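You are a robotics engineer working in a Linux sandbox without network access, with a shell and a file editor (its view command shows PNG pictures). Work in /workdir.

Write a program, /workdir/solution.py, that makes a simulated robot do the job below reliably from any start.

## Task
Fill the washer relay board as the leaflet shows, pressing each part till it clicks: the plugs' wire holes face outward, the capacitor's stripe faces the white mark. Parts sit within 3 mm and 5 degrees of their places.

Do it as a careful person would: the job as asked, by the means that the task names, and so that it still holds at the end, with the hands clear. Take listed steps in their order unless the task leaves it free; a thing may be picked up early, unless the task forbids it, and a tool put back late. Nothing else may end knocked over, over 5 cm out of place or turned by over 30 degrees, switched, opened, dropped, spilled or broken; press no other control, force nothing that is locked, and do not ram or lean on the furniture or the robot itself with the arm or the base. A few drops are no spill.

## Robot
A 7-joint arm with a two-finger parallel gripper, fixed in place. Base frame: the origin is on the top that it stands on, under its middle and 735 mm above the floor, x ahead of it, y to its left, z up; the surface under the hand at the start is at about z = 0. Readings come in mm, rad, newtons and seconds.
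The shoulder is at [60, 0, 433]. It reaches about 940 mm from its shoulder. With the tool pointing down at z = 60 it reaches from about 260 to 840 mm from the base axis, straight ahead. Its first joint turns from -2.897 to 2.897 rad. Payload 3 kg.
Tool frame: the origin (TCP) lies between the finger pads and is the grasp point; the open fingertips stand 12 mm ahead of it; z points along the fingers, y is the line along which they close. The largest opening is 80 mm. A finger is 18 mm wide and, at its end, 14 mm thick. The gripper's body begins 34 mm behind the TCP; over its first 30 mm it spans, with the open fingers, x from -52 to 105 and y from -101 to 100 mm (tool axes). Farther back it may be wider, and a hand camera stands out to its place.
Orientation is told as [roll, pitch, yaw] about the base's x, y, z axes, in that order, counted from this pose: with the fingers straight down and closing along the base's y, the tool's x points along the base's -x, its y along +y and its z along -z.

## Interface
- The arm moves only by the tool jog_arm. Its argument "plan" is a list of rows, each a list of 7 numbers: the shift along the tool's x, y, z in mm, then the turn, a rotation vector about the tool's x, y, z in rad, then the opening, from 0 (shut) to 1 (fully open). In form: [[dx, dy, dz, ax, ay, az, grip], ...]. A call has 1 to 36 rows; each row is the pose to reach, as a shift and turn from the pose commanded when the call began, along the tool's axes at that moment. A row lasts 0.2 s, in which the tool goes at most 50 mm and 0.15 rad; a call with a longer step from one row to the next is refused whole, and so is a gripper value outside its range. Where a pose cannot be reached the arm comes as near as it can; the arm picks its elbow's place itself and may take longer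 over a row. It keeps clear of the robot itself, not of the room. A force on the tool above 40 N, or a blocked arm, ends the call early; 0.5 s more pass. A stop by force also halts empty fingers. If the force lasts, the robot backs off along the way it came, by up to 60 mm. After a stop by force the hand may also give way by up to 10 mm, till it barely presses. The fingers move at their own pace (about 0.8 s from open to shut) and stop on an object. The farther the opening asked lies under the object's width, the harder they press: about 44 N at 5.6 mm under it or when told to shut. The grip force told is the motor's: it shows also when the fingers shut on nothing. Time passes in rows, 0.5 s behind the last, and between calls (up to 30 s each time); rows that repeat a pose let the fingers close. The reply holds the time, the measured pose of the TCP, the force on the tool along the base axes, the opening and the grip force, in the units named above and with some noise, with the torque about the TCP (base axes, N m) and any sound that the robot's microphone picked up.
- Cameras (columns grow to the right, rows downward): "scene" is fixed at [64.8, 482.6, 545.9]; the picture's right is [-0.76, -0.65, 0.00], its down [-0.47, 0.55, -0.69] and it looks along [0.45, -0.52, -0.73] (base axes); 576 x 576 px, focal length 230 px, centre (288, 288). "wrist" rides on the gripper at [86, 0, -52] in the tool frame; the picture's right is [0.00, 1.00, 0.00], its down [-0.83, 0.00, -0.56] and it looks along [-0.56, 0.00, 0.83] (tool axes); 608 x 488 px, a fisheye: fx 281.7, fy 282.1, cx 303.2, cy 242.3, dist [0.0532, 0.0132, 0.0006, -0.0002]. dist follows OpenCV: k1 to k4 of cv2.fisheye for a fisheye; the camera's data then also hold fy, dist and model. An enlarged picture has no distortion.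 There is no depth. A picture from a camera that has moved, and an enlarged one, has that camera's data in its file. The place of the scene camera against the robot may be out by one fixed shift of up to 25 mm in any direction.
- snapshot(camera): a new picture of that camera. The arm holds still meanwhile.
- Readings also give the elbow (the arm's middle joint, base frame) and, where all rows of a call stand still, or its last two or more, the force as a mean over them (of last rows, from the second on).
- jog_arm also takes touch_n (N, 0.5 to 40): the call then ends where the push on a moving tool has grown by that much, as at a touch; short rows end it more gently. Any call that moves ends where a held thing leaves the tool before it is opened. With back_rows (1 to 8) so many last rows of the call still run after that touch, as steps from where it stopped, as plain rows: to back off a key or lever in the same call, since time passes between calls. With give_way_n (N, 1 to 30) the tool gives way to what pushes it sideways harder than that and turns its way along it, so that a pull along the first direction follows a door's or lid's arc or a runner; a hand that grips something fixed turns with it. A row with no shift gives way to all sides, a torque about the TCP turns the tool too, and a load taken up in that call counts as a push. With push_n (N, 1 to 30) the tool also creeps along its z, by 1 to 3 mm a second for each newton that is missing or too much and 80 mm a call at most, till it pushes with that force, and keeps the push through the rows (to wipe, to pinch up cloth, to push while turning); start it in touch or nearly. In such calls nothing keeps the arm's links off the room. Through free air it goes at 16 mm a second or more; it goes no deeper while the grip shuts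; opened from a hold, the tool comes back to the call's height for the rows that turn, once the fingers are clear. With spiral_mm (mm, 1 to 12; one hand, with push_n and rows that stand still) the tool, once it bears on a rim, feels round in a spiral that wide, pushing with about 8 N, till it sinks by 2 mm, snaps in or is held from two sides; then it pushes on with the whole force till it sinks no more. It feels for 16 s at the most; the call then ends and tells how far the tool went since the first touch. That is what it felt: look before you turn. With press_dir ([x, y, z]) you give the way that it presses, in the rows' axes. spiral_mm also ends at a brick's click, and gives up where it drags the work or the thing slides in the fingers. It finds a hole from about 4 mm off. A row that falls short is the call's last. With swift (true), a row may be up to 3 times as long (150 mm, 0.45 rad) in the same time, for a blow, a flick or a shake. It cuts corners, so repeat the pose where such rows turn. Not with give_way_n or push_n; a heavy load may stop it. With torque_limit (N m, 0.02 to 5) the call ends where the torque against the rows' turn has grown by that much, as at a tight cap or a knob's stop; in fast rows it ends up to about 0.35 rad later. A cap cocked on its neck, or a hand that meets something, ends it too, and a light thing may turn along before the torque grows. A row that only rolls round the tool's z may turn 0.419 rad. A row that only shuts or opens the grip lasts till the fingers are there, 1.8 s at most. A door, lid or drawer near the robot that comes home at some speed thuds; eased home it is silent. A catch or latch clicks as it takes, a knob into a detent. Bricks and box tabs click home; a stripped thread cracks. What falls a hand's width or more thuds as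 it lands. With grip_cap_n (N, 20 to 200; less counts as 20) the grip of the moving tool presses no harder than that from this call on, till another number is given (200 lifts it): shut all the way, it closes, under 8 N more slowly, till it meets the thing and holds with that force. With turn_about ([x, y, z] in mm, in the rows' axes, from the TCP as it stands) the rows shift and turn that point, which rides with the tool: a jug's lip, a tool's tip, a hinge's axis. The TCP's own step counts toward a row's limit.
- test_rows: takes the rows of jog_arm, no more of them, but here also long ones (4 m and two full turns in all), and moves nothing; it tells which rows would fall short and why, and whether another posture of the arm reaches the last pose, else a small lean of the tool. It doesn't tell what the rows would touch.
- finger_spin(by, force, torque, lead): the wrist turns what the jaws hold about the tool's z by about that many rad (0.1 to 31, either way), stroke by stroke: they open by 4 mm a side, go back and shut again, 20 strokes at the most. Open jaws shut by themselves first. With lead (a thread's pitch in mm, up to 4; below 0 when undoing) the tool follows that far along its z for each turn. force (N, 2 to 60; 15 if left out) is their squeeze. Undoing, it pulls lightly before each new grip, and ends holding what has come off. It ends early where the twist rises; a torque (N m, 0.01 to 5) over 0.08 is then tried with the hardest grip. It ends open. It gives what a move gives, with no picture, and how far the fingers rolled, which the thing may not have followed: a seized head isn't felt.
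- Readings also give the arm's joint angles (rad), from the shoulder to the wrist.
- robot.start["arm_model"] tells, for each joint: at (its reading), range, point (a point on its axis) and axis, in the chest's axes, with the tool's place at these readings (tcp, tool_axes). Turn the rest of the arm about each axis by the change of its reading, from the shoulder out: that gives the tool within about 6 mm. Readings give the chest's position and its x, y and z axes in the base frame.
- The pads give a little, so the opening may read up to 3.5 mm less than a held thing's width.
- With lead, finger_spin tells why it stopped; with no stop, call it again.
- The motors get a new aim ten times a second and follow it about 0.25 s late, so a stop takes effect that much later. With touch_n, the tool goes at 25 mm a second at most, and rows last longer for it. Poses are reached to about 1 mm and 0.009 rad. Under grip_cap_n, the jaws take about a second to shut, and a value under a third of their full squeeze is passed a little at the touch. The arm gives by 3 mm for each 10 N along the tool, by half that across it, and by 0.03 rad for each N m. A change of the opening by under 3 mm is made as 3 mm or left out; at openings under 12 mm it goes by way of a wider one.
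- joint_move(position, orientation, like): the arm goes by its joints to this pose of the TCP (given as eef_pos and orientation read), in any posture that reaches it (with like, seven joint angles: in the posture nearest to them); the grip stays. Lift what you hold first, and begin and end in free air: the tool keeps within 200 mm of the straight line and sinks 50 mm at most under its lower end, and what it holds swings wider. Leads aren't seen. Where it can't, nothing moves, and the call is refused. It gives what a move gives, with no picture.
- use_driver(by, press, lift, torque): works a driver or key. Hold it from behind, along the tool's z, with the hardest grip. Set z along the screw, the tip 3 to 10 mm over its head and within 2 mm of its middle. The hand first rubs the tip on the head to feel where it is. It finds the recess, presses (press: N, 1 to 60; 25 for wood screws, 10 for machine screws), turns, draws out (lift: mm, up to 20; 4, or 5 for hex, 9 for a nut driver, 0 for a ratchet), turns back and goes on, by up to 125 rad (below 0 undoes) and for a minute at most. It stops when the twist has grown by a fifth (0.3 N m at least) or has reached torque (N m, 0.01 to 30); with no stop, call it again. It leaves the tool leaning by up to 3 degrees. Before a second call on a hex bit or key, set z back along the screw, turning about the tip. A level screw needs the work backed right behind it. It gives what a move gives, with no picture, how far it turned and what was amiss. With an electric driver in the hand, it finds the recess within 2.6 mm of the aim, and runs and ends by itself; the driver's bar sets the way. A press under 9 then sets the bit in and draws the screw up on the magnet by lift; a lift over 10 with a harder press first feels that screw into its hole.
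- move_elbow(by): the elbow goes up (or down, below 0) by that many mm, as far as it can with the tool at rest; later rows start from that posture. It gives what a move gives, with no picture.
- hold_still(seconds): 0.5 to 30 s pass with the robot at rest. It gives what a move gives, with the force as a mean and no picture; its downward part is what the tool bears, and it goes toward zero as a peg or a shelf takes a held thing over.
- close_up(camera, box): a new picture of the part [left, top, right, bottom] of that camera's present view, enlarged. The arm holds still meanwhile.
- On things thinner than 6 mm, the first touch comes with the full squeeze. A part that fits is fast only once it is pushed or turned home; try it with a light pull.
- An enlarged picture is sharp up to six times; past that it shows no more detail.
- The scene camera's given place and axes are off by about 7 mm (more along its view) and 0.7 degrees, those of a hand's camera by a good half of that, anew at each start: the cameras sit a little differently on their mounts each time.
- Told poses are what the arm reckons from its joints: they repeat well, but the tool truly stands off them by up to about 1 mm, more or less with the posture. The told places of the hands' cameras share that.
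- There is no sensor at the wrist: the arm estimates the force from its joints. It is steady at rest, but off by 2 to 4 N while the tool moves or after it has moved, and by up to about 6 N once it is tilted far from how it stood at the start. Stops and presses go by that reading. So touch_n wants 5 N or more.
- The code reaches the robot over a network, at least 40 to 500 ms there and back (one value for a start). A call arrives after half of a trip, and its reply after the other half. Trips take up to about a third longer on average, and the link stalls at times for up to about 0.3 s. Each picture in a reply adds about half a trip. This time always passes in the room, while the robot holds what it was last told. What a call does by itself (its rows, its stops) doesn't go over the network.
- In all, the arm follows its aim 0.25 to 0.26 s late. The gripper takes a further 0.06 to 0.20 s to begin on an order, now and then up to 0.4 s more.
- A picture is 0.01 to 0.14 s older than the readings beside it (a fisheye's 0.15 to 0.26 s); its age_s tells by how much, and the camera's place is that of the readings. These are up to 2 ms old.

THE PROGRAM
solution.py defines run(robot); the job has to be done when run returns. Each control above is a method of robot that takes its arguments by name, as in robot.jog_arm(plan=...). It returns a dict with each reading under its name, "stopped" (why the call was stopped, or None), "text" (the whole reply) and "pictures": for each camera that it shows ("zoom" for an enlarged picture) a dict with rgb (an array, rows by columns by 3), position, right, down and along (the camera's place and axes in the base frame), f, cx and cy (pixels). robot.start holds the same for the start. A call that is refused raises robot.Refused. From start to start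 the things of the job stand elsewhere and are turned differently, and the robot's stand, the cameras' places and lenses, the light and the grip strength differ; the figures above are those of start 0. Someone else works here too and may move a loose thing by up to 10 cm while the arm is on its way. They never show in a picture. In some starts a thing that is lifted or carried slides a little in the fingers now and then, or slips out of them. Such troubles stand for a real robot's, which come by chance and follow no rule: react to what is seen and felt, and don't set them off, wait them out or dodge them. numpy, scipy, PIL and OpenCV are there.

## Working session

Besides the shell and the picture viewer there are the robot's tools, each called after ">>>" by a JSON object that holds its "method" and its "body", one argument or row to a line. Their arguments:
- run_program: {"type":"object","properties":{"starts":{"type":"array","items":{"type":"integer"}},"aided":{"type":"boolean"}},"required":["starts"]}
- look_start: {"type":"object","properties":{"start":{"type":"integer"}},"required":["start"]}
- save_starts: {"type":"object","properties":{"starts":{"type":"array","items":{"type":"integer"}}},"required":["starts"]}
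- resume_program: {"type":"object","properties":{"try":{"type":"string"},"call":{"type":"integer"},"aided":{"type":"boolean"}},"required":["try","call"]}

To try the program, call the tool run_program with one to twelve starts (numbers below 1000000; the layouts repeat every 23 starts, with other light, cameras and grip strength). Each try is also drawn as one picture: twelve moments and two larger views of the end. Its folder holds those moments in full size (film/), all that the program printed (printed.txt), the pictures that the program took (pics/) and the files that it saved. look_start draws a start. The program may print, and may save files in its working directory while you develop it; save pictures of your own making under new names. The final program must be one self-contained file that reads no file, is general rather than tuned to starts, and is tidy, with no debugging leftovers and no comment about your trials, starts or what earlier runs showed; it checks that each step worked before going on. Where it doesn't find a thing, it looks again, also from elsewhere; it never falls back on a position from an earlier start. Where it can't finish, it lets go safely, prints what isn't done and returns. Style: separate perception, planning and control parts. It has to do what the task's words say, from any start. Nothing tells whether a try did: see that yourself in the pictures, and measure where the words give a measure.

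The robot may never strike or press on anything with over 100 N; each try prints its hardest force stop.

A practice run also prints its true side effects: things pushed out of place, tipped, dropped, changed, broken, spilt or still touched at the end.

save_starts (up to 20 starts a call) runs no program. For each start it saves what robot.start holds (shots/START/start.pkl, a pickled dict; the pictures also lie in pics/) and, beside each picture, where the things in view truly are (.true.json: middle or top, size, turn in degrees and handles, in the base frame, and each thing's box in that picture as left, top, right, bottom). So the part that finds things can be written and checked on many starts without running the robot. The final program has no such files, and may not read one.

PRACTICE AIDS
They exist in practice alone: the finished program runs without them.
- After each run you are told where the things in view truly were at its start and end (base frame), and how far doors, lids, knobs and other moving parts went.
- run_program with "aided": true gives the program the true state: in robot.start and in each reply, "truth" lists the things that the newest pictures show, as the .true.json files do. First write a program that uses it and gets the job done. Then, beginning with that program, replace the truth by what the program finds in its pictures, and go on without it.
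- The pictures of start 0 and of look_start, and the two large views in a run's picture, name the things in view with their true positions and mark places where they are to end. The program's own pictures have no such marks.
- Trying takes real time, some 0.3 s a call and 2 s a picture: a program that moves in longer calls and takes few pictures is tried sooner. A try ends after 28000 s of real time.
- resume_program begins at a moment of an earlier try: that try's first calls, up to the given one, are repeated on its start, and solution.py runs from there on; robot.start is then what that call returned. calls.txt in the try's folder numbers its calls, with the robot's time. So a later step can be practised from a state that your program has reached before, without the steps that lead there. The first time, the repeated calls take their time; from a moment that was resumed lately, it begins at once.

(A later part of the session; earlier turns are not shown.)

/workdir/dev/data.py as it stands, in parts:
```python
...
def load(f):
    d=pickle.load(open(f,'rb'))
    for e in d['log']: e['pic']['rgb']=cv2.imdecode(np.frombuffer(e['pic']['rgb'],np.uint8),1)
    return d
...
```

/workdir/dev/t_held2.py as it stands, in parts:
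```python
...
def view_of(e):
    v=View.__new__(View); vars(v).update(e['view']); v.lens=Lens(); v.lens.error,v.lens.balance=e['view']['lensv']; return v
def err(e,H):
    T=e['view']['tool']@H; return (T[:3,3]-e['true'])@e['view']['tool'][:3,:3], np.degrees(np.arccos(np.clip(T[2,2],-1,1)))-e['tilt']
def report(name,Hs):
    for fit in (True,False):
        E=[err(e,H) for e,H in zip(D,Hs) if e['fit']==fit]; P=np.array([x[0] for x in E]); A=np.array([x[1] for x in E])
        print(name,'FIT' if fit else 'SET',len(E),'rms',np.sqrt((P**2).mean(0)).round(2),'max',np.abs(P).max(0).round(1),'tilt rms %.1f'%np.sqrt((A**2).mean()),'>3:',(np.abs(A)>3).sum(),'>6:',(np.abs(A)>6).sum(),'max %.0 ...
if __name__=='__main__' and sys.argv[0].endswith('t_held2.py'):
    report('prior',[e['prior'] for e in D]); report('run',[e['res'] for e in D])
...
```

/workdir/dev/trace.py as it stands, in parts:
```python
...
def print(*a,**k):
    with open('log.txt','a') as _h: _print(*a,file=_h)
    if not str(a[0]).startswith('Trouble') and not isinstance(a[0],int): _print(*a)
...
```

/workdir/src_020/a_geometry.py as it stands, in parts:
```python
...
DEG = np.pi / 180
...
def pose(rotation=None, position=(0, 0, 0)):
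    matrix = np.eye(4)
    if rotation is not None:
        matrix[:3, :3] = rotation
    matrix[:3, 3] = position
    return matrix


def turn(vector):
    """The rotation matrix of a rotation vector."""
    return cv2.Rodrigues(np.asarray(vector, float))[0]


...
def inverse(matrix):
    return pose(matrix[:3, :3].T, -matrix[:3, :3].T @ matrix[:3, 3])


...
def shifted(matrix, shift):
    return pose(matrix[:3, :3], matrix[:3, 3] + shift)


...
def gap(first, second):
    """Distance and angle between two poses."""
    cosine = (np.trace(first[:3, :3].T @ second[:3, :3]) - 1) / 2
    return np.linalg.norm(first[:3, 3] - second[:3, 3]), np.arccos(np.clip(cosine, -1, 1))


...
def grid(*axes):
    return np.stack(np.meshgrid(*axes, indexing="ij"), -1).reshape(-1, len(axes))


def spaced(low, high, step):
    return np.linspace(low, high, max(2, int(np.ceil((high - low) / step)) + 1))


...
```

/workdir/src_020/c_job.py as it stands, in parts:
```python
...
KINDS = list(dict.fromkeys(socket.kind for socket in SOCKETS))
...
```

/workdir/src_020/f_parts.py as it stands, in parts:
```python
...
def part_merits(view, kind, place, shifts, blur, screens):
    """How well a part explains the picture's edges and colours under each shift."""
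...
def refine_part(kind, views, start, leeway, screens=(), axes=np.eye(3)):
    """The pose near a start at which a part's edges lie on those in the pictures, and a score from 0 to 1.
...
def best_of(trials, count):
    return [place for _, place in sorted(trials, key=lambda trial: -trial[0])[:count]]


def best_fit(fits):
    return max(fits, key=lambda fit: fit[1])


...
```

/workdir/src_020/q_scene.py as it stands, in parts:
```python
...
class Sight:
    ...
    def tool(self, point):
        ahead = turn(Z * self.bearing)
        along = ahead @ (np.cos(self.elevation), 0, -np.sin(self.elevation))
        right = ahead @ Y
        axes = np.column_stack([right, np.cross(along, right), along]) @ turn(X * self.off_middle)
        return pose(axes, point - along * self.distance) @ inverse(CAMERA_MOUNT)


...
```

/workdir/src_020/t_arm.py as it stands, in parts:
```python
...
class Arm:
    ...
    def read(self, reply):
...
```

```bash
cd /workdir && export OMP_NUM_THREADS=1 OPENBLAS_NUM_THREADS=1 && sed -n '/^def fit_wire/,/^def /p' src/d_views.py && cat > dev/t_held3.py <<'EOF'
exec(open('/workdir/dev/t_held2.py').read().split("if __name__")[0])
def lh(kind, view, held, l0, l1, ang, least, thr):
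    axes, place = view.tool[:3, :3], view.tool @ held
    def doubt(shifts, angle):
        return 0.012 * np.abs(shifts[..., 2]) + 0.03 * np.linalg.norm(shifts[..., :2], axis=-1) + ang * abs(angle)
    def refined(start, leeway):
        found, score = refine_part(kind, [view], start, leeway, axes=axes)
        return found, score - doubt(found[:3, 3] - place[:3, 3], gap(found, place)[1])
    fits = [refined(place, (0.5, 0.3, 0.5, 0.005, l0, 0.005))]
    if fits[0][1] < thr:
        shifts, trials = grid(spaced(-7, 7, 1.0), [0], spaced(-4, 12, 1.0)) @ axes.T, []
        for angle in np.arange(-30, 31, 5) * DEG:
            swung = pose(turn(axes[:, 1] * angle) @ place[:3, :3], place[:3, 3])
            merits = part_merits(view, kind, swung, shifts, 0.7, ()) - 1.3 * doubt(shifts, angle)
            trials.append((merits.max(), shifted(swung, shifts[merits.argmax()])))
        fits += [refined(trial, (0.7, 0.3, 0.7, 0.005, l1, 0.005)) for trial in best_of(trials, 4)]
    found, score = best_fit(fits)
    return (inverse(view.tool) @ found if score>least else held), score
P=[float(x) for x in sys.argv[1:]]
t=time.time()
R=[lh(KINDS[e['kind']],view_of(e),e['prior'],*P) for e in D]
report(str(P),[r[0] for r in R]); print(time.time()-t)
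pickle.dump(R,open('/tmp/held_%s.pkl'%'_'.join(sys.argv[1:]),'wb'))
EOF
(python3 dev/t_held3.py 0.005 0.01 0.6 0.5 0.75 &  python3 dev/t_held3.py 0.01 0.02 1.0 0.5 0.75; wait)
```

```text
def fit_wire(views, wire_for, arrange, values, leeway, reaches, layer="tones"):
    """Adjusts values till a wire model lies on the edges in the pictures.

    wire_for(view, place) gives the points of the model to use, and arrange(values, index) the poses of the
    model and of the camera for a view. Values leave zero by about their leeway. Gives the values, and the
    share of the model's points that lie on an edge.
    """
    values, leeway = np.array(values, float), np.array(leeway, float)
    steps = np.diag(np.minimum(leeway, 1) * 1e-3)
    agreement = 0.0
    for reach in reaches:
        slopes, misses, weights = [], [], []
        for index, view in enumerate(views):
            place, camera = arrange(values, index)
            wire = wire_for(view, place)
            if len(wire.points) < 8:
                continue
            found, across, weight = nearest_edges(view, wire.placed(place), reach, camera, layer)
            across = across / view.scale(apply(place, wire.points.mean(0)))

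            def miss(trial):
                model, eye = arrange(trial, index)
                return ((found - view.pixels(apply(model, wire.points), eye)) * across).sum(1)

            misses.append(miss(values))
            slopes.append(np.column_stack([(misses[-1] - miss(values + step)) / step.sum() for step in steps]))
            weights.append(weight)
        if not misses:
            break
        slope, left, weight = np.concatenate(slopes), np.concatenate(misses), np.concatenate(weights)
        change = np.zeros(len(values))
        for spread in (0.6, 0.4, 0.3):
            trust = weight / (1 + ((left - slope @ change) / (spread * reach)) ** 2) ** 2
            change = np.linalg.solve(slope.T @ (slope * trust[:, None]) + np.diag(leeway ** -2),
                                     slope.T @ (trust * left) - values / leeway ** 2)
        values += change
        agreement = np.mean(np.minimum(2 * weight, 1) * np.exp(-((left - slope @ change) / 0.45) ** 2))
    return values, agreement


def visible_wire(wire, screens=(), outline=False):
[0.005, 0.01, 0.6, 0.5, 0.75] FIT 147 rms [0.72 0.49 0.77] max [2.1 1.4 1.8] tilt rms 0.7 >3: 2 >6: 0 max 5
[0.005, 0.01, 0.6, 0.5, 0.75] SET 183 rms [1.12 0.49 0.81] max [5.8 1.5 2.5] tilt rms 3.0 >3: 24 >6: 7 max 28
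20.351649045944214
[0.01, 0.02, 1.0, 0.5, 0.75] FIT 147 rms [0.73 0.49 0.78] max [2.1 1.4 1.8] tilt rms 0.4 >3: 0 >6: 0 max 3
[0.01, 0.02, 1.0, 0.5, 0.75] SET 183 rms [1.12 0.5  0.8 ] max [5.8 1.5 2.5] tilt rms 2.7 >3: 14 >6: 4 max 28
20.65677261352539
```

```bash
cd /workdir && export OMP_NUM_THREADS=1 OPENBLAS_NUM_THREADS=1 && (python3 dev/t_held3.py 0.005 0.01 1.0 0.5 0.75 &  python3 dev/t_held3.py 0.005 0.01 1.3 0.5 0.75; wait); cat > /tmp/x.py <<'EOF'
exec(open('/workdir/dev/t_held2.py').read().split("if __name__")[0])
R=pickle.load(open('/tmp/held_0.005_0.01_1.0_0.5_0.75.pkl','rb'))
for e,r in zip(D,R):
    a,b=err(e,e['prior']),err(e,r[0])
    if abs(a[1])>3 or abs(b[1])>3 or np.abs(a[0]).max()>3 or np.abs(b[0]).max()>3 or r[1]<.5: print(e['run'],e['n'],KINDS[e['kind']].name[:8],'FIT' if e['fit'] else 'SET',e['tilt'],'prior',a[0].round(1),round(a[1]),'est',b[0].round(1),round(b[1]),'%.2f'%r[1])
EOF
python3 /tmp/x.py
```

```text
[0.005, 0.01, 1.3, 0.5, 0.75] FIT 147 rms [0.73 0.49 0.78] max [2.1 1.4 1.8] tilt rms 0.4 >3: 0 >6: 0 max 3
[0.005, 0.01, 1.3, 0.5, 0.75] SET 183 rms [1.12 0.49 0.79] max [5.8 1.5 2.5] tilt rms 2.6 >3: 13 >6: 5 max 28
21.71544098854065
[0.005, 0.01, 1.0, 0.5, 0.75] FIT 147 rms [0.73 0.49 0.78] max [2.1 1.4 1.8] tilt rms 0.4 >3: 0 >6: 0 max 3
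[0.005, 0.01, 1.0, 0.5, 0.75] SET 183 rms [1.12 0.49 0.8 ] max [5.8 1.5 2.5] tilt rms 2.7 >3: 17 >6: 5 max 28
21.686089277267456
207 221 red plug SET 90 prior [ 0.1 -1.3  0.3] 0 est [ 0.1 -1.3  0.3] 0 0.46
207 276 cube rel SET 13 prior [ 2.6 -0.9  0.2] 0 est [ 3.2 -1.   0.6] 0 0.71
207 654 heat sin SET 13 prior [ 3.1  0.1 -1.8] 0 est [1.2 0.3 0.3] 0 0.74
207 681 heat sin FIT 0 prior [-0.1  0.6 -0.1] 0 est [-0.1  0.6 -0.1] 0 0.22
207 728 cube rel SET 180 prior [ 0.6 -1.3  1.5] 0 est [ 0.6 -1.3  1.5] 0 0.40
207 755 cube rel SET 103 prior [ 2.  -0.7 -0.6] 0 est [ 2.  -0.8 -0.5] -5 0.76
207 783 cube rel SET 17 prior [ 3.   0.  -3.8] 0 est [ 3.2 -0.1 -1.5] -5 0.53
207 977 white pl SET 90 prior [ 2.  -0.7  1. ] 0 est [ 2.  -0.7  1. ] 0 0.30
207 1017 white pl SET 13 prior [ 1.2  0.3 -1.2] 0 est [0.4 0.2 0.1] -5 0.74
208 275 heat sin SET 113 prior [-1.4  0.5 -0.6] -1 est [-1.4  0.5 -0.6] -1 0.47
208 295 capacito SET 90 prior [ 0.8  0.3 -0.2] 0 est [ 0.8  0.3 -0.2] 0 0.42
208 903 red plug SET 14 prior [-0.8  0.   0.1] -1 est [-0.6  0.2  0.4] -6 0.83
209 217 capacito SET 90 prior [ 0.5  0.2 -0.3] 0 est [ 0.5  0.2 -0.3] 0 0.33
209 441 heat sin SET 87 prior [ 5.8  0.4 -2.2] 3 est [ 5.8  0.4 -2.2] 3 0.49
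209 679 cube rel SET 17 prior [ 0.1  0.3 -0.2] 0 est [ 0.1  0.3 -0.2] 0 0.46
209 985 red plug SET 13 prior [-0.5  0.5  0. ] 0 est [-0.2  0.6  0.5] -5 0.65
210 286 cube rel SET 102 prior [-0.9 -0.6  2.7] 11 est [-0.7 -0.7  1. ] 11 0.58
210 780 cube rel SET 17 prior [ 0.5  0.2 -0.6] 0 est [-1.4  0.2  1.7] -5 0.68
210 880 buzzer SET 23 prior [-0.2  0.1  0.2] -2 est [ 0.  -0.   0.5] -7 0.80
211 365 heat sin SET 55 prior [ 0.6 -1.   0.2] 28 est [ 0.6 -1.   0.2] 28 0.24
211 462 cube rel SET 90 prior [0.5 0.8 0.4] 0 est [0.5 0.8 0.4] 0 0.33
211 491 cube rel SET 13 prior [ 0.6  0.7 -1.3] 0 est [-0.6  0.6  0.5] -6 0.72
215 327 transfor SET 0 prior [ 0.2 -0.2 -1.9] 0 est [ 0.2 -0.2 -1.9] 0 0.47
215 371 heater r SET 90 prior [ 0.1 -0.6 -0.3] 0 est [ 0.1 -0.6 -0.3] 0 0.42
215 477 heat sin SET 90 prior [-0.6  0.7 -0.2] 0 est [-0.6  0.7 -0.2] 0 0.08
215 584 cube rel SET 88 prior [-2.2  0.3  2.5] 2 est [-2.2  0.3  2.5] 2 0.35
215 735 cube rel SET 13 prior [ 0.6  0.1 -0.2] 0 est [0.3 0.1 0.5] -5 0.72
215 811 cube rel FIT 0 prior [-0.8  0.4 -3.2] 0 est [-0.9  0.4 -0.5] 0 0.82
215 861 fuse car FIT 1 prior [-0.7 -0.2 -3.3] -1 est [ 0.3 -0.2 -1.1] -1 0.89
215 1052 white pl SET 0 prior [0.  0.3 0.3] 0 est [0.  0.3 0.3] 0 0.42
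216 422 cube rel SET 90 prior [ 1.1 -0.7 -1. ] 0 est [ 1.1 -0.7 -1. ] 0 0.41
216 536 cube rel SET 13 prior [ 0.9 -0.4 -1.4] 0 est [ 1.1 -0.5 -1.1] -5 0.68
216 678 white pl SET 0 prior [-0.2 -0.6  0.1] 0 est [-0.2 -0.6  0.1] 0 0.47
217 701 white pl SET 90 prior [ 0.3 -0.1  0.3] 0 est [ 0.3 -0.1  0.3] 0 0.39
218 409 heat sin SET 0 prior [0.8 0.4 0.2] 0 est [0.8 0.4 0.2] 0 0.30
218 949 red plug FIT 3 prior [-0.2 -0.4 -4.4] -3 est [-0.2 -0.4 -0.3] -3 0.76
219 218 capacito SET 17 prior [-1.2  0.  -0.2] 0 est [ 0.9 -0.2  0. ] -5 0.71
219 336 heat sin SET 87 prior [-0.1  0.3  0.7] 3 est [-0.1  0.3  0.7] 3 0.30
219 386 heat sin FIT 0 prior [ 0.6 -0.6  0.1] 0 est [ 0.6 -0.6  0.1] 0 0.48
219 505 cube rel SET 13 prior [ 0.7  0.1 -0.5] 0 est [ 0.6 -0.   0.4] -5 0.75
229 515 cube rel SET 14 prior [ 1.8 -0.2 -0.5] -1 est [ 1.1 -0.2  0.8] -6 0.61
229 629 fuse car SET 90 prior [-0.4  0.4 -0.6] 0 est [-0.4  0.4 -0.6] 0 0.44
229 658 fuse car SET 13 prior [ 1.6 -0.1 -0.3] 0 est [ 0.7 -0.1  1. ] -5 0.68
```

```bash
cd /workdir && grep -n -E "^Trouble" runs/020_*/log.txt | cut -c1-200; awk '$1>=855 && $1<=900 || /^Trouble/' runs/020_start218/log.txt | cut -c1-200 | head -60
```

```text
runs/020_start208/log.txt:67:Trouble: the heat sink isn't as it was.
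runs/020_start209/log.txt:69:Trouble: the capacitor isn't as it was.
runs/020_start210/log.txt:55:Trouble: the fingers didn't close on the heater relay as they should.
runs/020_start210/log.txt:197:Trouble: the cube relay isn't as it was.
runs/020_start213/log.txt:119:Trouble: the heat sink isn't as it was.
runs/020_start213/log.txt:171:Trouble: the fuse carrier isn't as it was.
runs/020_start215/log.txt:62:Trouble: the fingers met something on their way to the capacitor.
runs/020_start215/log.txt:114:Trouble: the heater relay isn't as it was.
runs/020_start215/log.txt:162:Trouble: the cube relay isn't as it was.
runs/020_start215/log.txt:204:Trouble: the arm didn't get there (the held thing left the tool; the commanded pose is now the measured one).
runs/020_start215/log.txt:261:Trouble: the arm didn't get there (the held thing left the tool; the commanded pose is now the measured one).
runs/020_start218/log.txt:83:Trouble: the transformer didn't come up.
runs/020_start218/log.txt:242:Trouble: the red plug sits badly in the fingers.
runs/020_start218/log.txt:265:Trouble: the red plug sits badly in the fingers.
runs/020_start229/log.txt:163:Trouble: the arm didn't get there (the held thing left the tool; the commanded pose is now the measured one).
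Trouble: the transformer didn't come up.
860 locate_held red plug 0.81 d(-0.1 -0.2 -0.2)(-0.0 -4.1 -0.0) | true red termi d(0.6 0.5 -0.1) tilt 0 yaw -90.0 
861 fit_board 0.74 (0.6 -0.0 0.1)(0.2 -0.1 -0.2) 
Trouble: the red plug sits badly in the fingers.
866     joint_move {} [439.5, -8.9, 70.2] F [-1.1, 0.7, 0.4] w 0.0 the held thing left the tool  
869     jog_arm {'touch_n': 10.0} [440.7, 18.5, 15.3] F [-0.1, 0.6, -0.6] w 0.0 sed its limit at 40 N (the readings are from after the stop)  
879 fit_board 0.50 (0.7 -0.6 -0.4)(1.9 -0.1 -0.0) 
879 measure_board stroke-> (0,-1,0.1)
883 read_shape red plug 0.00 
887 read_shape red plug 0.00 
887 inspect red plug LOST unsure 0/2 0.83 (441.5 18.7 2.6) tilt 0 yaw -89.9
892 scan red pl:0.73(407 -127)
896 read_shape red plug v[896]/896 0.81 (408.8 -127.2 6.5) tilt 90 yaw -4.1 
900 read_shape red plug v[896, 900]/900 0.71 (409.1 -126.8 6.5) tilt 90 yaw -3.7 
900 inspect red plug SURE 2/2 0.71 (409.1 -126.8 6.5) tilt 90 yaw 176.3 | true red termi d(1.1 0.2 -0.5) tilt 90 yaw 177.0
900 plan_move == J1 red plug SET tilt -30>47 open 27 to (431 -46 16) 
Trouble: the red plug sits badly in the fingers.
```

```bash
cd /workdir && cat src/s_slides.py
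```

```text
# ======================================================================================
# Planning: sliding the fixture where the robot's stand is in the hand's way
# ======================================================================================

SLIDE_STEP, MOST_STEPS, PUSH_GAP = 10.0, 36, 7.0
STAND_SHADOW = STAND.grown((0, 0, 300))
PLATE_EDGE = Wire.drawn(rectangle(*2 * PLATE.half[:2]), PLATE_TOP / 2, 16).points
# The outline of the room that the upright hand takes over the sockets, in the board's axes.
HAND_SHADOW = Wire.drawn([(176, 64), (-174, 64), (-174, -68), (-86, -68), (-86, -94), (86, -94), (86, -68), (176, -68)],
                         0, 12).points


class Stroke:
    """A push square on a side of the plate or the frame, given by a point at its foot, its inward normal and its height.

    Pushed sideways off its middle, the long plate swings about a point near its far end.
    """

    def __init__(self, contact, inward, top):
        self.contact, self.inward, self.top = contact, inward, top
        lever = contact[0] * inward[1]
        step = pose(None, inward * SLIDE_STEP)
        if lever:
            pivot = -X * (np.sign(contact[0]) * PLATE.half[0] + 4000 / contact[0])
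            swing = turn(Z * np.sign(lever) * SLIDE_STEP / np.linalg.norm(contact - pivot))
            step = pose(swing, pivot - swing @ pivot)
        self.course = np.array([np.linalg.matrix_power(step, count) for count in range(MOST_STEPS + 1)])
        self.trouble = 0.7 + (1.0 + np.arange(MOST_STEPS + 1) / 4) * abs(inward[0]) + np.arange(MOST_STEPS + 1) / 25

    def tools(self, tilt):
        """Poses on the board at which the shut fingertips touch the edge."""
        for closing in np.array([0, 180, 90, 270, 30, 60, 120, 150, 210, 240, 300, 330]) * DEG:
            tool = tool_pose(np.zeros(3), closing, tilt, self.contact[2] + 3.2)
            tips = apply(tool, finger_points(0))
            tips = tips[tips[:, 2] < self.top + 2]
            ahead = tips @ self.inward
            yield shifted(tool, (self.contact - tips[ahead > ahead.max() - 1].mean(0)) * (1, 1, 0))


STROKES = [Stroke(side * axis * (axis @ box.half) + across * place + Z * foot, -side * axis, 2 * box.half[2])
           for box, foot, axis, across, places in ((PLATE, 0, Y, X, np.arange(-315, 316, 35)), (PLATE, 0, X, Y, [0]),
                                                   (FRAME, PLATE_TOP, X, Y, [0, 45]))
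           for side in (-1, 1) for place in places if abs(place) != 35]


@dataclass
class Push:
    """A stroke through some poses of the board, the tool's pose on the board, and the way down to it."""
    stroke: Stroke
    boards: np.ndarray
    tool: np.ndarray
    reach: Reach
    in_the_way: list


def carried(boards, points):
    """Points that are given in the board's axes, for each of many poses of the board."""
    return np.einsum("bij,nj->bni", boards[:, :3, :3], np.reshape(points, (-1, 3))) + boards[:, None, :3, 3]


def furniture_distance(scene, points):
    return np.min([box.distance(points) for box in scene.furniture], 0)


def plate_rooms(scene, boards):
    """For each of many poses, the plate's room to spare from the heaps, the furniture and the robot's pedestal."""
    edge = carried(boards, PLATE_EDGE)
    return np.stack([scene.heaps.distance(edge + Z * 10) + 9, furniture_distance(scene, edge) - 14,
                     np.linalg.norm(edge[..., :2], axis=-1) - PEDESTAL.half[0] - 22], -1).min(1)


def free_courses(scene, board, strokes):
    """The strokes that the hand may come at, each with its poses from a given one on till the plate meets something."""
    least = np.minimum(plate_rooms(scene, np.array([board, scene.home])).min(0) - (8, 1, 1), 0)
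    for stroke in strokes:
        fingers = apply(board, stroke.contact - 16 * stroke.inward)
        if (STAND_SHADOW.distance(fingers) > 20 and scene.heaps.distance(fingers) > 18
                and sum(np.linalg.norm(tool[:3, 3] - fingers) < 30 for tool in scene.failed_pushes) < 2):
            boards = board @ stroke.course
            yield stroke, boards[np.logical_and.accumulate((plate_rooms(scene, boards) >= least).all(1))]


def swept_parts(scene, boards, within):
    """The parts on the bench that the plate comes near on its way through some poses."""
    riders = scene.riders()
    return [part for part in scene.loose() if part not in riders
            and any(PLATE.distance(apply(inverse(board), part.skin[::3])).min() < within for board in boards)]


def pushing(scene, stroke, boards, give):
    """How the hand can push the board through some poses once some parts are cleared away, or None."""
    riders, swept = scene.riders(), swept_parts(scene, boards[1:], -1.5)
    fingers = apply(boards[0], stroke.contact - 16 * stroke.inward)
    in_the_way = [part for part in scene.loose() if part not in scene.stuck and (
        part.rolls if part in riders else part in swept or part.box.distance(fingers) < 28)]
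    resting = scene.furniture + [part.box for part in scene.loose() if part not in riders + in_the_way]
    moving = [PLATE, SOCKET_BLOCK] + [part.box.placed(inverse(scene.board)) for part in scene.parts if part.socket or part in riders]
    around = Space([box.grown(5) for box in resting], scene.heaps, give, scene.failed_pushes)
    space = around.including([box.placed(boards[0]) for box in moving])

    def goes_through(tool, joints):
        for board in boards[::-3][::-1]:
            before, joints = joints, around.nearest_posture(board @ tool, joints) if around.hand_room(board @ tool, 0) > 0 else None
            if joints is None or np.abs(joints - before).max() > 0.45:
                return False
        return True

    for tilt in np.array([0, -14, 14, -26, 28, 38]) * DEG:
        pushes = [Push(stroke, boards, tool, space.reach(boards[0] @ shifted(tool, -stroke.inward * PUSH_GAP), [0], 36), in_the_way)
                  for tool in stroke.tools(tilt)]
        for push in sorted((push for push in pushes if push.reach), key=lambda push: round(push.reach.costs.min(), 1))[:4]:
            if push.reach.costs.min() < 2.2 and goes_through(push.tool, push.reach.joints[push.reach.costs.argmin()]):
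                return push
    return None


@dataclass
class Slide:
    """Some strokes with the poses that each takes the board through, their trouble, and the grief left after them."""
    legs: list
    trouble: float
    grief: float

    @property
    def cost(self):
        return self.trouble + self.grief


def longer_slides(scene, grief, slide, strokes, lengths):
    """The slides that are a stroke longer than a given one: for each stroke the best length, and some others."""
    for stroke, boards in free_courses(scene, slide.legs[-1][1][-1] if slide.legs else scene.board, strokes):
        griefs = grief(boards)
        for count in {np.argmin(stroke.trouble[:len(boards)] + griefs), *lengths}:
            if 0 < count < len(boards):
                yield Slide([*slide.legs, (stroke, boards[:count + 1])], slide.trouble + stroke.trouble[count], griefs[count])


def plan_slide(scene, grief, give, earlier=()):
    """The pushes, three at most, that lessen a grief, told for many poses of the board, most beyond their own trouble.

    What is left of an earlier plan, as strokes and their lengths, is kept to unless another plan is clearly better.
    """
    found = {}

    def pushes(slide):
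        for stroke, boards in slide.legs:
            start, key = (stroke, boards[0].tobytes()), (stroke, boards.tobytes())
            if start not in found:
                found[start] = pushing(scene, stroke, boards[:2], give)
            if key not in found:
                found[key] = found[start] and pushing(scene, stroke, boards, give)
            if not found[key]:
                return None
        return [found[stroke, boards.tobytes()] for stroke, boards in slide.legs]

    def feasible(slides, limit, apart):
        ends = []
        for slide in sorted(slides, key=lambda slide: slide.cost):
            end = slide.legs[-1][1][-1]
            if slide.trouble < limit and all(gap(end, other) @ np.array([1, 250]) > apart for other in ends) and pushes(slide):
                ends.append(end)
                yield slide

    def search(stages, best, handicap, apart):
        slides = [Slide([], handicap, np.inf)]
        for strokes, lengths, width in stages:
            longer = [new for slide in slides if slide.trouble + 1 < best.cost
                      for new in longer_slides(scene, grief, slide, strokes, lengths)]
            slides = list(itertools.islice(feasible(longer, best.cost, apart), width))
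            best = min([best, *slides], key=lambda slide: slide.cost)
        return best

    staying = Slide([], 0.0, grief(scene.board[None])[0])
    kept = search([([stroke], range(count - 2, count + 3), 9) for stroke, count in earlier], staying, 0, 0)
    fresh = [(STROKES, (2, 4, 7, 11, 16, 23), 90), (STROKES, (3, 7), 30), (STROKES, (), 1)]
    return pushes(search(fresh, kept, 1.0 * bool(kept.legs), 14))


def lack_of_room(scene, urgency, stuck=None):
    """A grief: how much the stand and the furniture cramp the sockets, the parts on the plate, and a stuck part."""
    riders = scene.riders()
    middles = [apply(inverse(scene.board), part.middle) for part in riders]
    weights = np.array([8 if part is stuck else 0.5 for part in riders])

    def grief(boards):
        points = carried(boards, middles)
        cramped = np.maximum(62 - STAND_SHADOW.distance(points), 0) / 30 + np.maximum(75 - furniture_distance(scene, points), 0) / 50
        overlap = np.maximum(8 - STAND_SHADOW.distance(carried(boards, HAND_SHADOW)).min(1), 0)
        return urgency * (overlap / 8 + cramped @ weights)
    return grief


def out_of_place(scene):
    """A grief: how far the fixture is from where it stood at first."""
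    def grief(boards):
        marks = np.outer((-170, 170), X)
        offsets = carried(boards, marks) - apply(scene.home, marks)
        return np.maximum(np.sqrt((offsets ** 2).sum(-1).mean(-1)) - 8, 0) / 8
    return grief


def can_be_filled(scene):
    """Whether the hand has room to fill each empty socket when its turn comes."""
    fixture = [box.placed(scene.board) for box in (PLATE, SOCKET_BLOCK)] + scene.furniture
    for socket in scene.empty_sockets():
        fitted = [other.kind.box.placed(scene.board @ other.seat) for other in SOCKETS[:SOCKETS.index(socket)]]
        if not any(seating_reaches(Space(fixture + fitted, scene.heaps, 35), scene.board, socket)):
            return False
    return True
```

```bash
cd /workdir && grep -n -E "plan_slide|stroke|touch_n': 37" runs/020_start207/log.txt | cut -c1-170 | head -70; cat src/q_scene.py
```

```text
57:207 plan_slide [(-108, 45, 40, '28'), (0, -80, 30, '-14')] grief 18.5 [30s]
86:313 plan_slide [(-108, 45, 40, '28'), (0, -80, 30, '-14')] grief 18.5 [39s]
87:318     jog_arm {'touch_n': 37.0} [216.0, 175.4, 27.5] F [-11.0, 15.5, 0.3] w 0.0   
90:324 measure_board stroke-> (39,-2,-0.8)
98:344 plan_slide [(0, -80, 30, '-14')] grief 15.7 [18s]
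99:351     jog_arm {'touch_n': 37.0} [229.9, 2.6, 18.0] F [-7.6, -7.6, 5.2] w 0.0   
102:357 measure_board stroke-> (40,26,-1.9)
103:357 plan_slide [(315, 80, 20, '0'), (-335, 0, 30, '14'), (0, -80, 20, '0')] grief 8.6 [32s]
104:363     jog_arm {'touch_n': 37.0} [558.9, -111.1, 17.1] F [6.6, 5.8, 1.2] w 0.0   
107:370 measure_board stroke-> (40,17,-3.5)
108:370 plan_slide [(-335, 0, 30, '14'), (0, -80, 20, '0')] grief 9.9 [26s]
109:376     jog_arm {'touch_n': 37.0} [74.2, 304.9, 22.8] F [-4.0, 8.3, 12.3] w 0.0   
112:382 measure_board stroke-> (40,17,-3.5)
113:382 plan_slide [(-335, 0, 20, '14'), (280, 80, 30, '0'), (0, -80, 40, '-14')] grief 9.9 [19s]
114:388     jog_arm {'touch_n': 37.0} [66.6, 312.9, 22.7] F [-6.7, 6.5, 15.7] w 0.0   
117:394 measure_board stroke-> (40,17,-3.5)
118:394 plan_slide [(0, -80, 20, '-14'), (315, 80, 30, '0'), (0, -80, 20, '-14')] grief 9.9 [24s]
119:398     jog_arm {'touch_n': 37.0} [233.0, 10.2, 18.0] F [-10.0, -7.9, 6.0] w 0.0   
122:403 measure_board stroke-> (42,34,-5.7)
123:403 plan_slide [(315, 80, 20, '0'), (0, -80, 20, '-14')] grief 5.0 [35s]
124:409     jog_arm {'touch_n': 37.0} [553.8, -123.3, 17.5] F [8.1, 8.7, 2.9] w 0.0   
127:416 measure_board stroke-> (41,25,-7.2)
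128:416 plan_slide [(-315, -80, 20, '-26'), (280, 80, 70, '0'), (-315, -80, 60, '0')] grief 6.2 [20s]
135:443 plan_slide [(-315, -80, 20, '-26'), (280, 80, 60, '0'), (-315, -80, 50, '0')] grief 6.2 [7s]
136:449     jog_arm {'touch_n': 37.0} [30.3, 282.0, 18.5] F [-11.5, -9.3, 4.5] w 0.0   
139:455 measure_board stroke-> (42,33,-8.5)
140:455 plan_slide [(-315, -80, 20, '-14')] grief 4.1 [19s]
141:460     jog_arm {'touch_n': 37.0} [42.3, 293.3, 18.2] F [-8.8, -7.4, 6.0] w 0.0   
144:466 measure_board stroke-> (44,41,-10.0)
145:466 plan_slide [] grief 1.6 [3s]
321:1102 plan_slide [(108, 0, 40, '0'), (-70, 80, 60, '0')] grief 7.4 [13s]
322:1107     jog_arm {'touch_n': 37.0} [354.8, 8.8, 24.6] F [9.7, -12.3, -0.3] w 0.0   
325:1112 measure_board stroke-> (7,49,-10.1)
326:1112 plan_slide [(-70, 80, 60, '0')] grief 6.2 
327:1116     jog_arm {'touch_n': 37.0} [265.8, 193.1, 16.5] F [13.0, 9.4, 4.0] w 0.0   
330:1121 measure_board stroke-> (3,0,-3.2)
331:1121 plan_slide [] grief 0.2 


# ======================================================================================
# Planning: what is known of the bench, and from where to look at it
# ======================================================================================

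# The arm keeps to the part of the bench round the fixture. These boxes fence it in, in the fixture's first axes.
FENCE = [Box.spanning((-2000, 385, 0), (2000, 900, 2000)), Box.spanning((-1200, -2000, 0), (-610, 900, 2000)),
         Box.spanning((590, -2000, 0), (1500, 900, 260))]
UNSEEN_LEAFLET = Box.spanning((-620, 135, 0), (620, 400, 275))
SOCKET_BLOCK = Box.spanning((*-FRAME.half[:2], 0), (*FRAME.half[:2], SOCKET_TOP))


@dataclass(eq=False)
class Part:
    """A part on the bench, with the ways in which it was looked at since it last moved and the pictures that show it.

    It is seen once it has been inspected as it lies, sure if that told which way round it lies, and known once its kind
    is beyond doubt.
    """
    kind: Kind
    place: np.ndarray
    seen: bool = False
    sure: bool = False
    known: bool = False
    score: float = 0.0
    socket: Socket = None
    looks: list = field(default_factory=list)
    views: list = field(default_factory=list)
    last_moved: float = 0.0
    unconfirmed: bool = False
    empty_grips: int = 0

    def doubt(self):
        self.seen, self.sure, self.looks, self.views = False, False, [], []

    @property
    def middle(self):
        return self.place[:3, 3]

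    @property
    def box(self):
        return self.kind.box.grown(0 if self.seen else 3).placed(self.place)

    @property
    def skin(self):
        return apply(self.place, part_skin(self.kind))

    @property
    def upright(self):
        return self.place[2, 2] > np.cos(5 * DEG)

    @property
    def rolls(self):
        return self.kind.round and not stands_round(self.kind, self.place)


class Scene:
    """The fixture, the parts and the other things on the bench."""

    def __init__(self, board, furniture, heaps):
        self.home, self.board, self.heaps = board, board, heaps
        self.furniture = furniture + [box.placed(board) for box in FENCE]
        self.parts = []
        self.mishaps, self.failed_pushes = [], []
        self.kept_free, self.stuck = [], []

    def loose(self, kind=None):
        return [part for part in self.parts if part.socket is None and kind in (None, part.kind)]

    def missing(self):
        return [kind for kind in KINDS
                if sum(part.kind is kind for part in self.parts) < sum(socket.kind is kind for socket in SOCKETS)]

    def empty_sockets(self):
        return [socket for socket in SOCKETS if all(part.socket is not socket for part in self.parts)]

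    def move_board(self, board):
        """Takes a new pose of the board, along with the fitted parts and the others that ride on the fixture."""
        riders = self.riders()
        for part in self.parts:
            if part.socket or part in riders:
                part.place, part.views = board @ inverse(self.board) @ part.place, []
        self.board = board

    def riders(self):
        return [part for part in self.loose() if part.skin[:, 2].min() > PLATE_TOP / 2
                and ground_under(part.middle, self.board)[0] > 0]

    def fitted_boxes(self, board):
        return [part.kind.box.placed(board @ part.socket.seat) for part in self.parts if part.socket]

    def boxes(self, without=None, give=0.0):
        return ([box.placed(self.board) for box in (PLATE, SOCKET_BLOCK)] + [part.box for part in self.parts if part is not without]
                + [box.grown(-give / 7) for box in self.furniture])

    def space(self, without=None, give=0.0):
        """What is in the hand's way. Giving makes the heaps smaller, and uses up the margin round the furniture."""
        return Space(self.boxes(without, give), self.heaps, give, self.mishaps)

    def has_part_at(self, point, within):
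        return any(np.linalg.norm((part.middle - point)[:2]) < within for part in self.parts)

    def has_room_for(self, part):
        return not self.has_part_at(part.middle, 12) and all(other.box.distance(part.skin).min() > -7 for other in self.parts)

    def is_open_ground(self, point):
        """Whether a point is clear of the heaps and the furniture, so that a part could lie there."""
        return self.heaps.distance(point) > -5 and all(box.distance(point) > 0 for box in [*self.furniture, PEDESTAL])

    def screens(self, point, without=None, within=110):
        """The parts that may hide something near a point."""
        return [part.box for part in self.parts if part is not without and np.linalg.norm(part.middle - point) < within]

    def screens_of(self, part):
        """What may hide a part: its neighbours, and the frame unless it lies in it."""
        outside = ground_under(part.middle, self.board)[0] <= PLATE_TOP
        return self.screens(part.middle, part) + [FRAME.grown(-1).placed(self.board)] * bool(outside)


@dataclass
class Sight:
    """A way to look at a point: along a bearing and down from an elevation, with the point off the picture's middle."""
    bearing: float
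    elevation: float
    distance: float
    cost: float = 0.0
    off_middle: float = 0.0

    def tool(self, point):
        ahead = turn(Z * self.bearing)
        along = ahead @ (np.cos(self.elevation), 0, -np.sin(self.elevation))
        right = ahead @ Y
        axes = np.column_stack([right, np.cross(along, right), along]) @ turn(X * self.off_middle)
        return pose(axes, point - along * self.distance) @ inverse(CAMERA_MOUNT)


BEARINGS = np.arange(0, 360, 20) * DEG


def plan_look(space, joints, opening, point, sights, load=None, targets=None, screens=()):
    """The way to the cheapest of some sights, or None. Sights from which targets are hidden cost more."""
    options = []
    for sight in sights:
        tool = sight.tool(point)
        hidden = 0.0
        if targets is not None:
            eye = apply(tool, CAMERA_MOUNT[:3, 3])
            hidden = np.any([screen.hides(targets, eye) for screen in [*screens, *BASE_BOXES]], 0).mean()
        if hidden < 0.6:
            options.append((sight.cost + 4 * hidden, tool))
    found = []
    for cost, tool in sorted(options, key=lambda option: option[0]):
        if len(found) >= 14 and cost > min(found)[0] - 0.3:
            break
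        reach = space.reach(tool, [opening], load=load) if space.hand_room(tool, opening, load, coarse=True) > 9 else None
        if reach:
            costs = reach.costs_from(joints)
            found.append((cost + costs.min(), tuple(reach.joints[costs.argmin()])))
    ways = (space.path(joints, np.array(posture), opening, load) for _, posture in sorted(found)[:5])
    return next((way for way in ways if way is not None), None)


def overhead_sights(height, before=()):
    """Ways to look down on a point, with the fingers hiding other patches than in the views before."""
    return [Sight(bearing, elevation * DEG, height + extra, (90 - elevation) / 25 + extra / 60
                  + sum(4 * max(turn(Z * bearing) @ Y @ view.told[:3, 0], 0) for view in before), -4 * DEG)
            for elevation in (90, 75, 60) for bearing in BEARINGS for extra in (0, 90)]


def board_sights(board, bearing, elevation):
    """Ways to look at the whole board from about one side, which is given in its axes."""
    return [Sight(yaw_of(board) + (bearing + swing) * DEG, (elevation + rise) * DEG, 245 + extra,
                  abs(swing) / 20 + rise / 10 + extra / 50, 4 * DEG)
            for swing in (0, -15, 15, -35, 35) for rise in (0, 10) for extra in (0, 45)]


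def profile_sights(board):
    """Ways to look across the fixture's length, from low enough to see how a heap stands beside it."""
    return [Sight(yaw_of(board) + (side + swing) * DEG, elevation * DEG, distance, abs(swing) / 15 + (elevation - 30) / 15, -4 * DEG)
            for side in (-90, 90) for swing in (0, -12, 12, -25, 25) for elevation in (30, 40, 52) for distance in (360, 290)]


def part_sights(part):
    """Ways to look at a part from near by: from above first, then aslant and from other sides than before."""
    sights = []
    for elevation, bearing, distance in itertools.product((78, 60, 45, 35), BEARINGS, (170, 220)):
        along = turn(Z * bearing) @ (np.cos(elevation * DEG), 0, -np.sin(elevation * DEG))
        cost = (distance - 170) / 70 + sum(6 * max(along @ old - 0.72, 0) / 0.28 for old in part.looks)
        if not part.views:
            cost += (78 - elevation) / 22
        else:
            wanted = part.place[:3, 1 if abs(part.place[2, 2]) > 0.7 else 2]
            cost += abs(elevation - 45) / 25 + (len(part.views) < 3) * 1.5 * (1 - abs(unit(along * (1, 1, 0)) @ wanted))
        sights.append(Sight(bearing, elevation * DEG, distance, cost, -4 * DEG if elevation < 70 else 6 * DEG))
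    return sights
```

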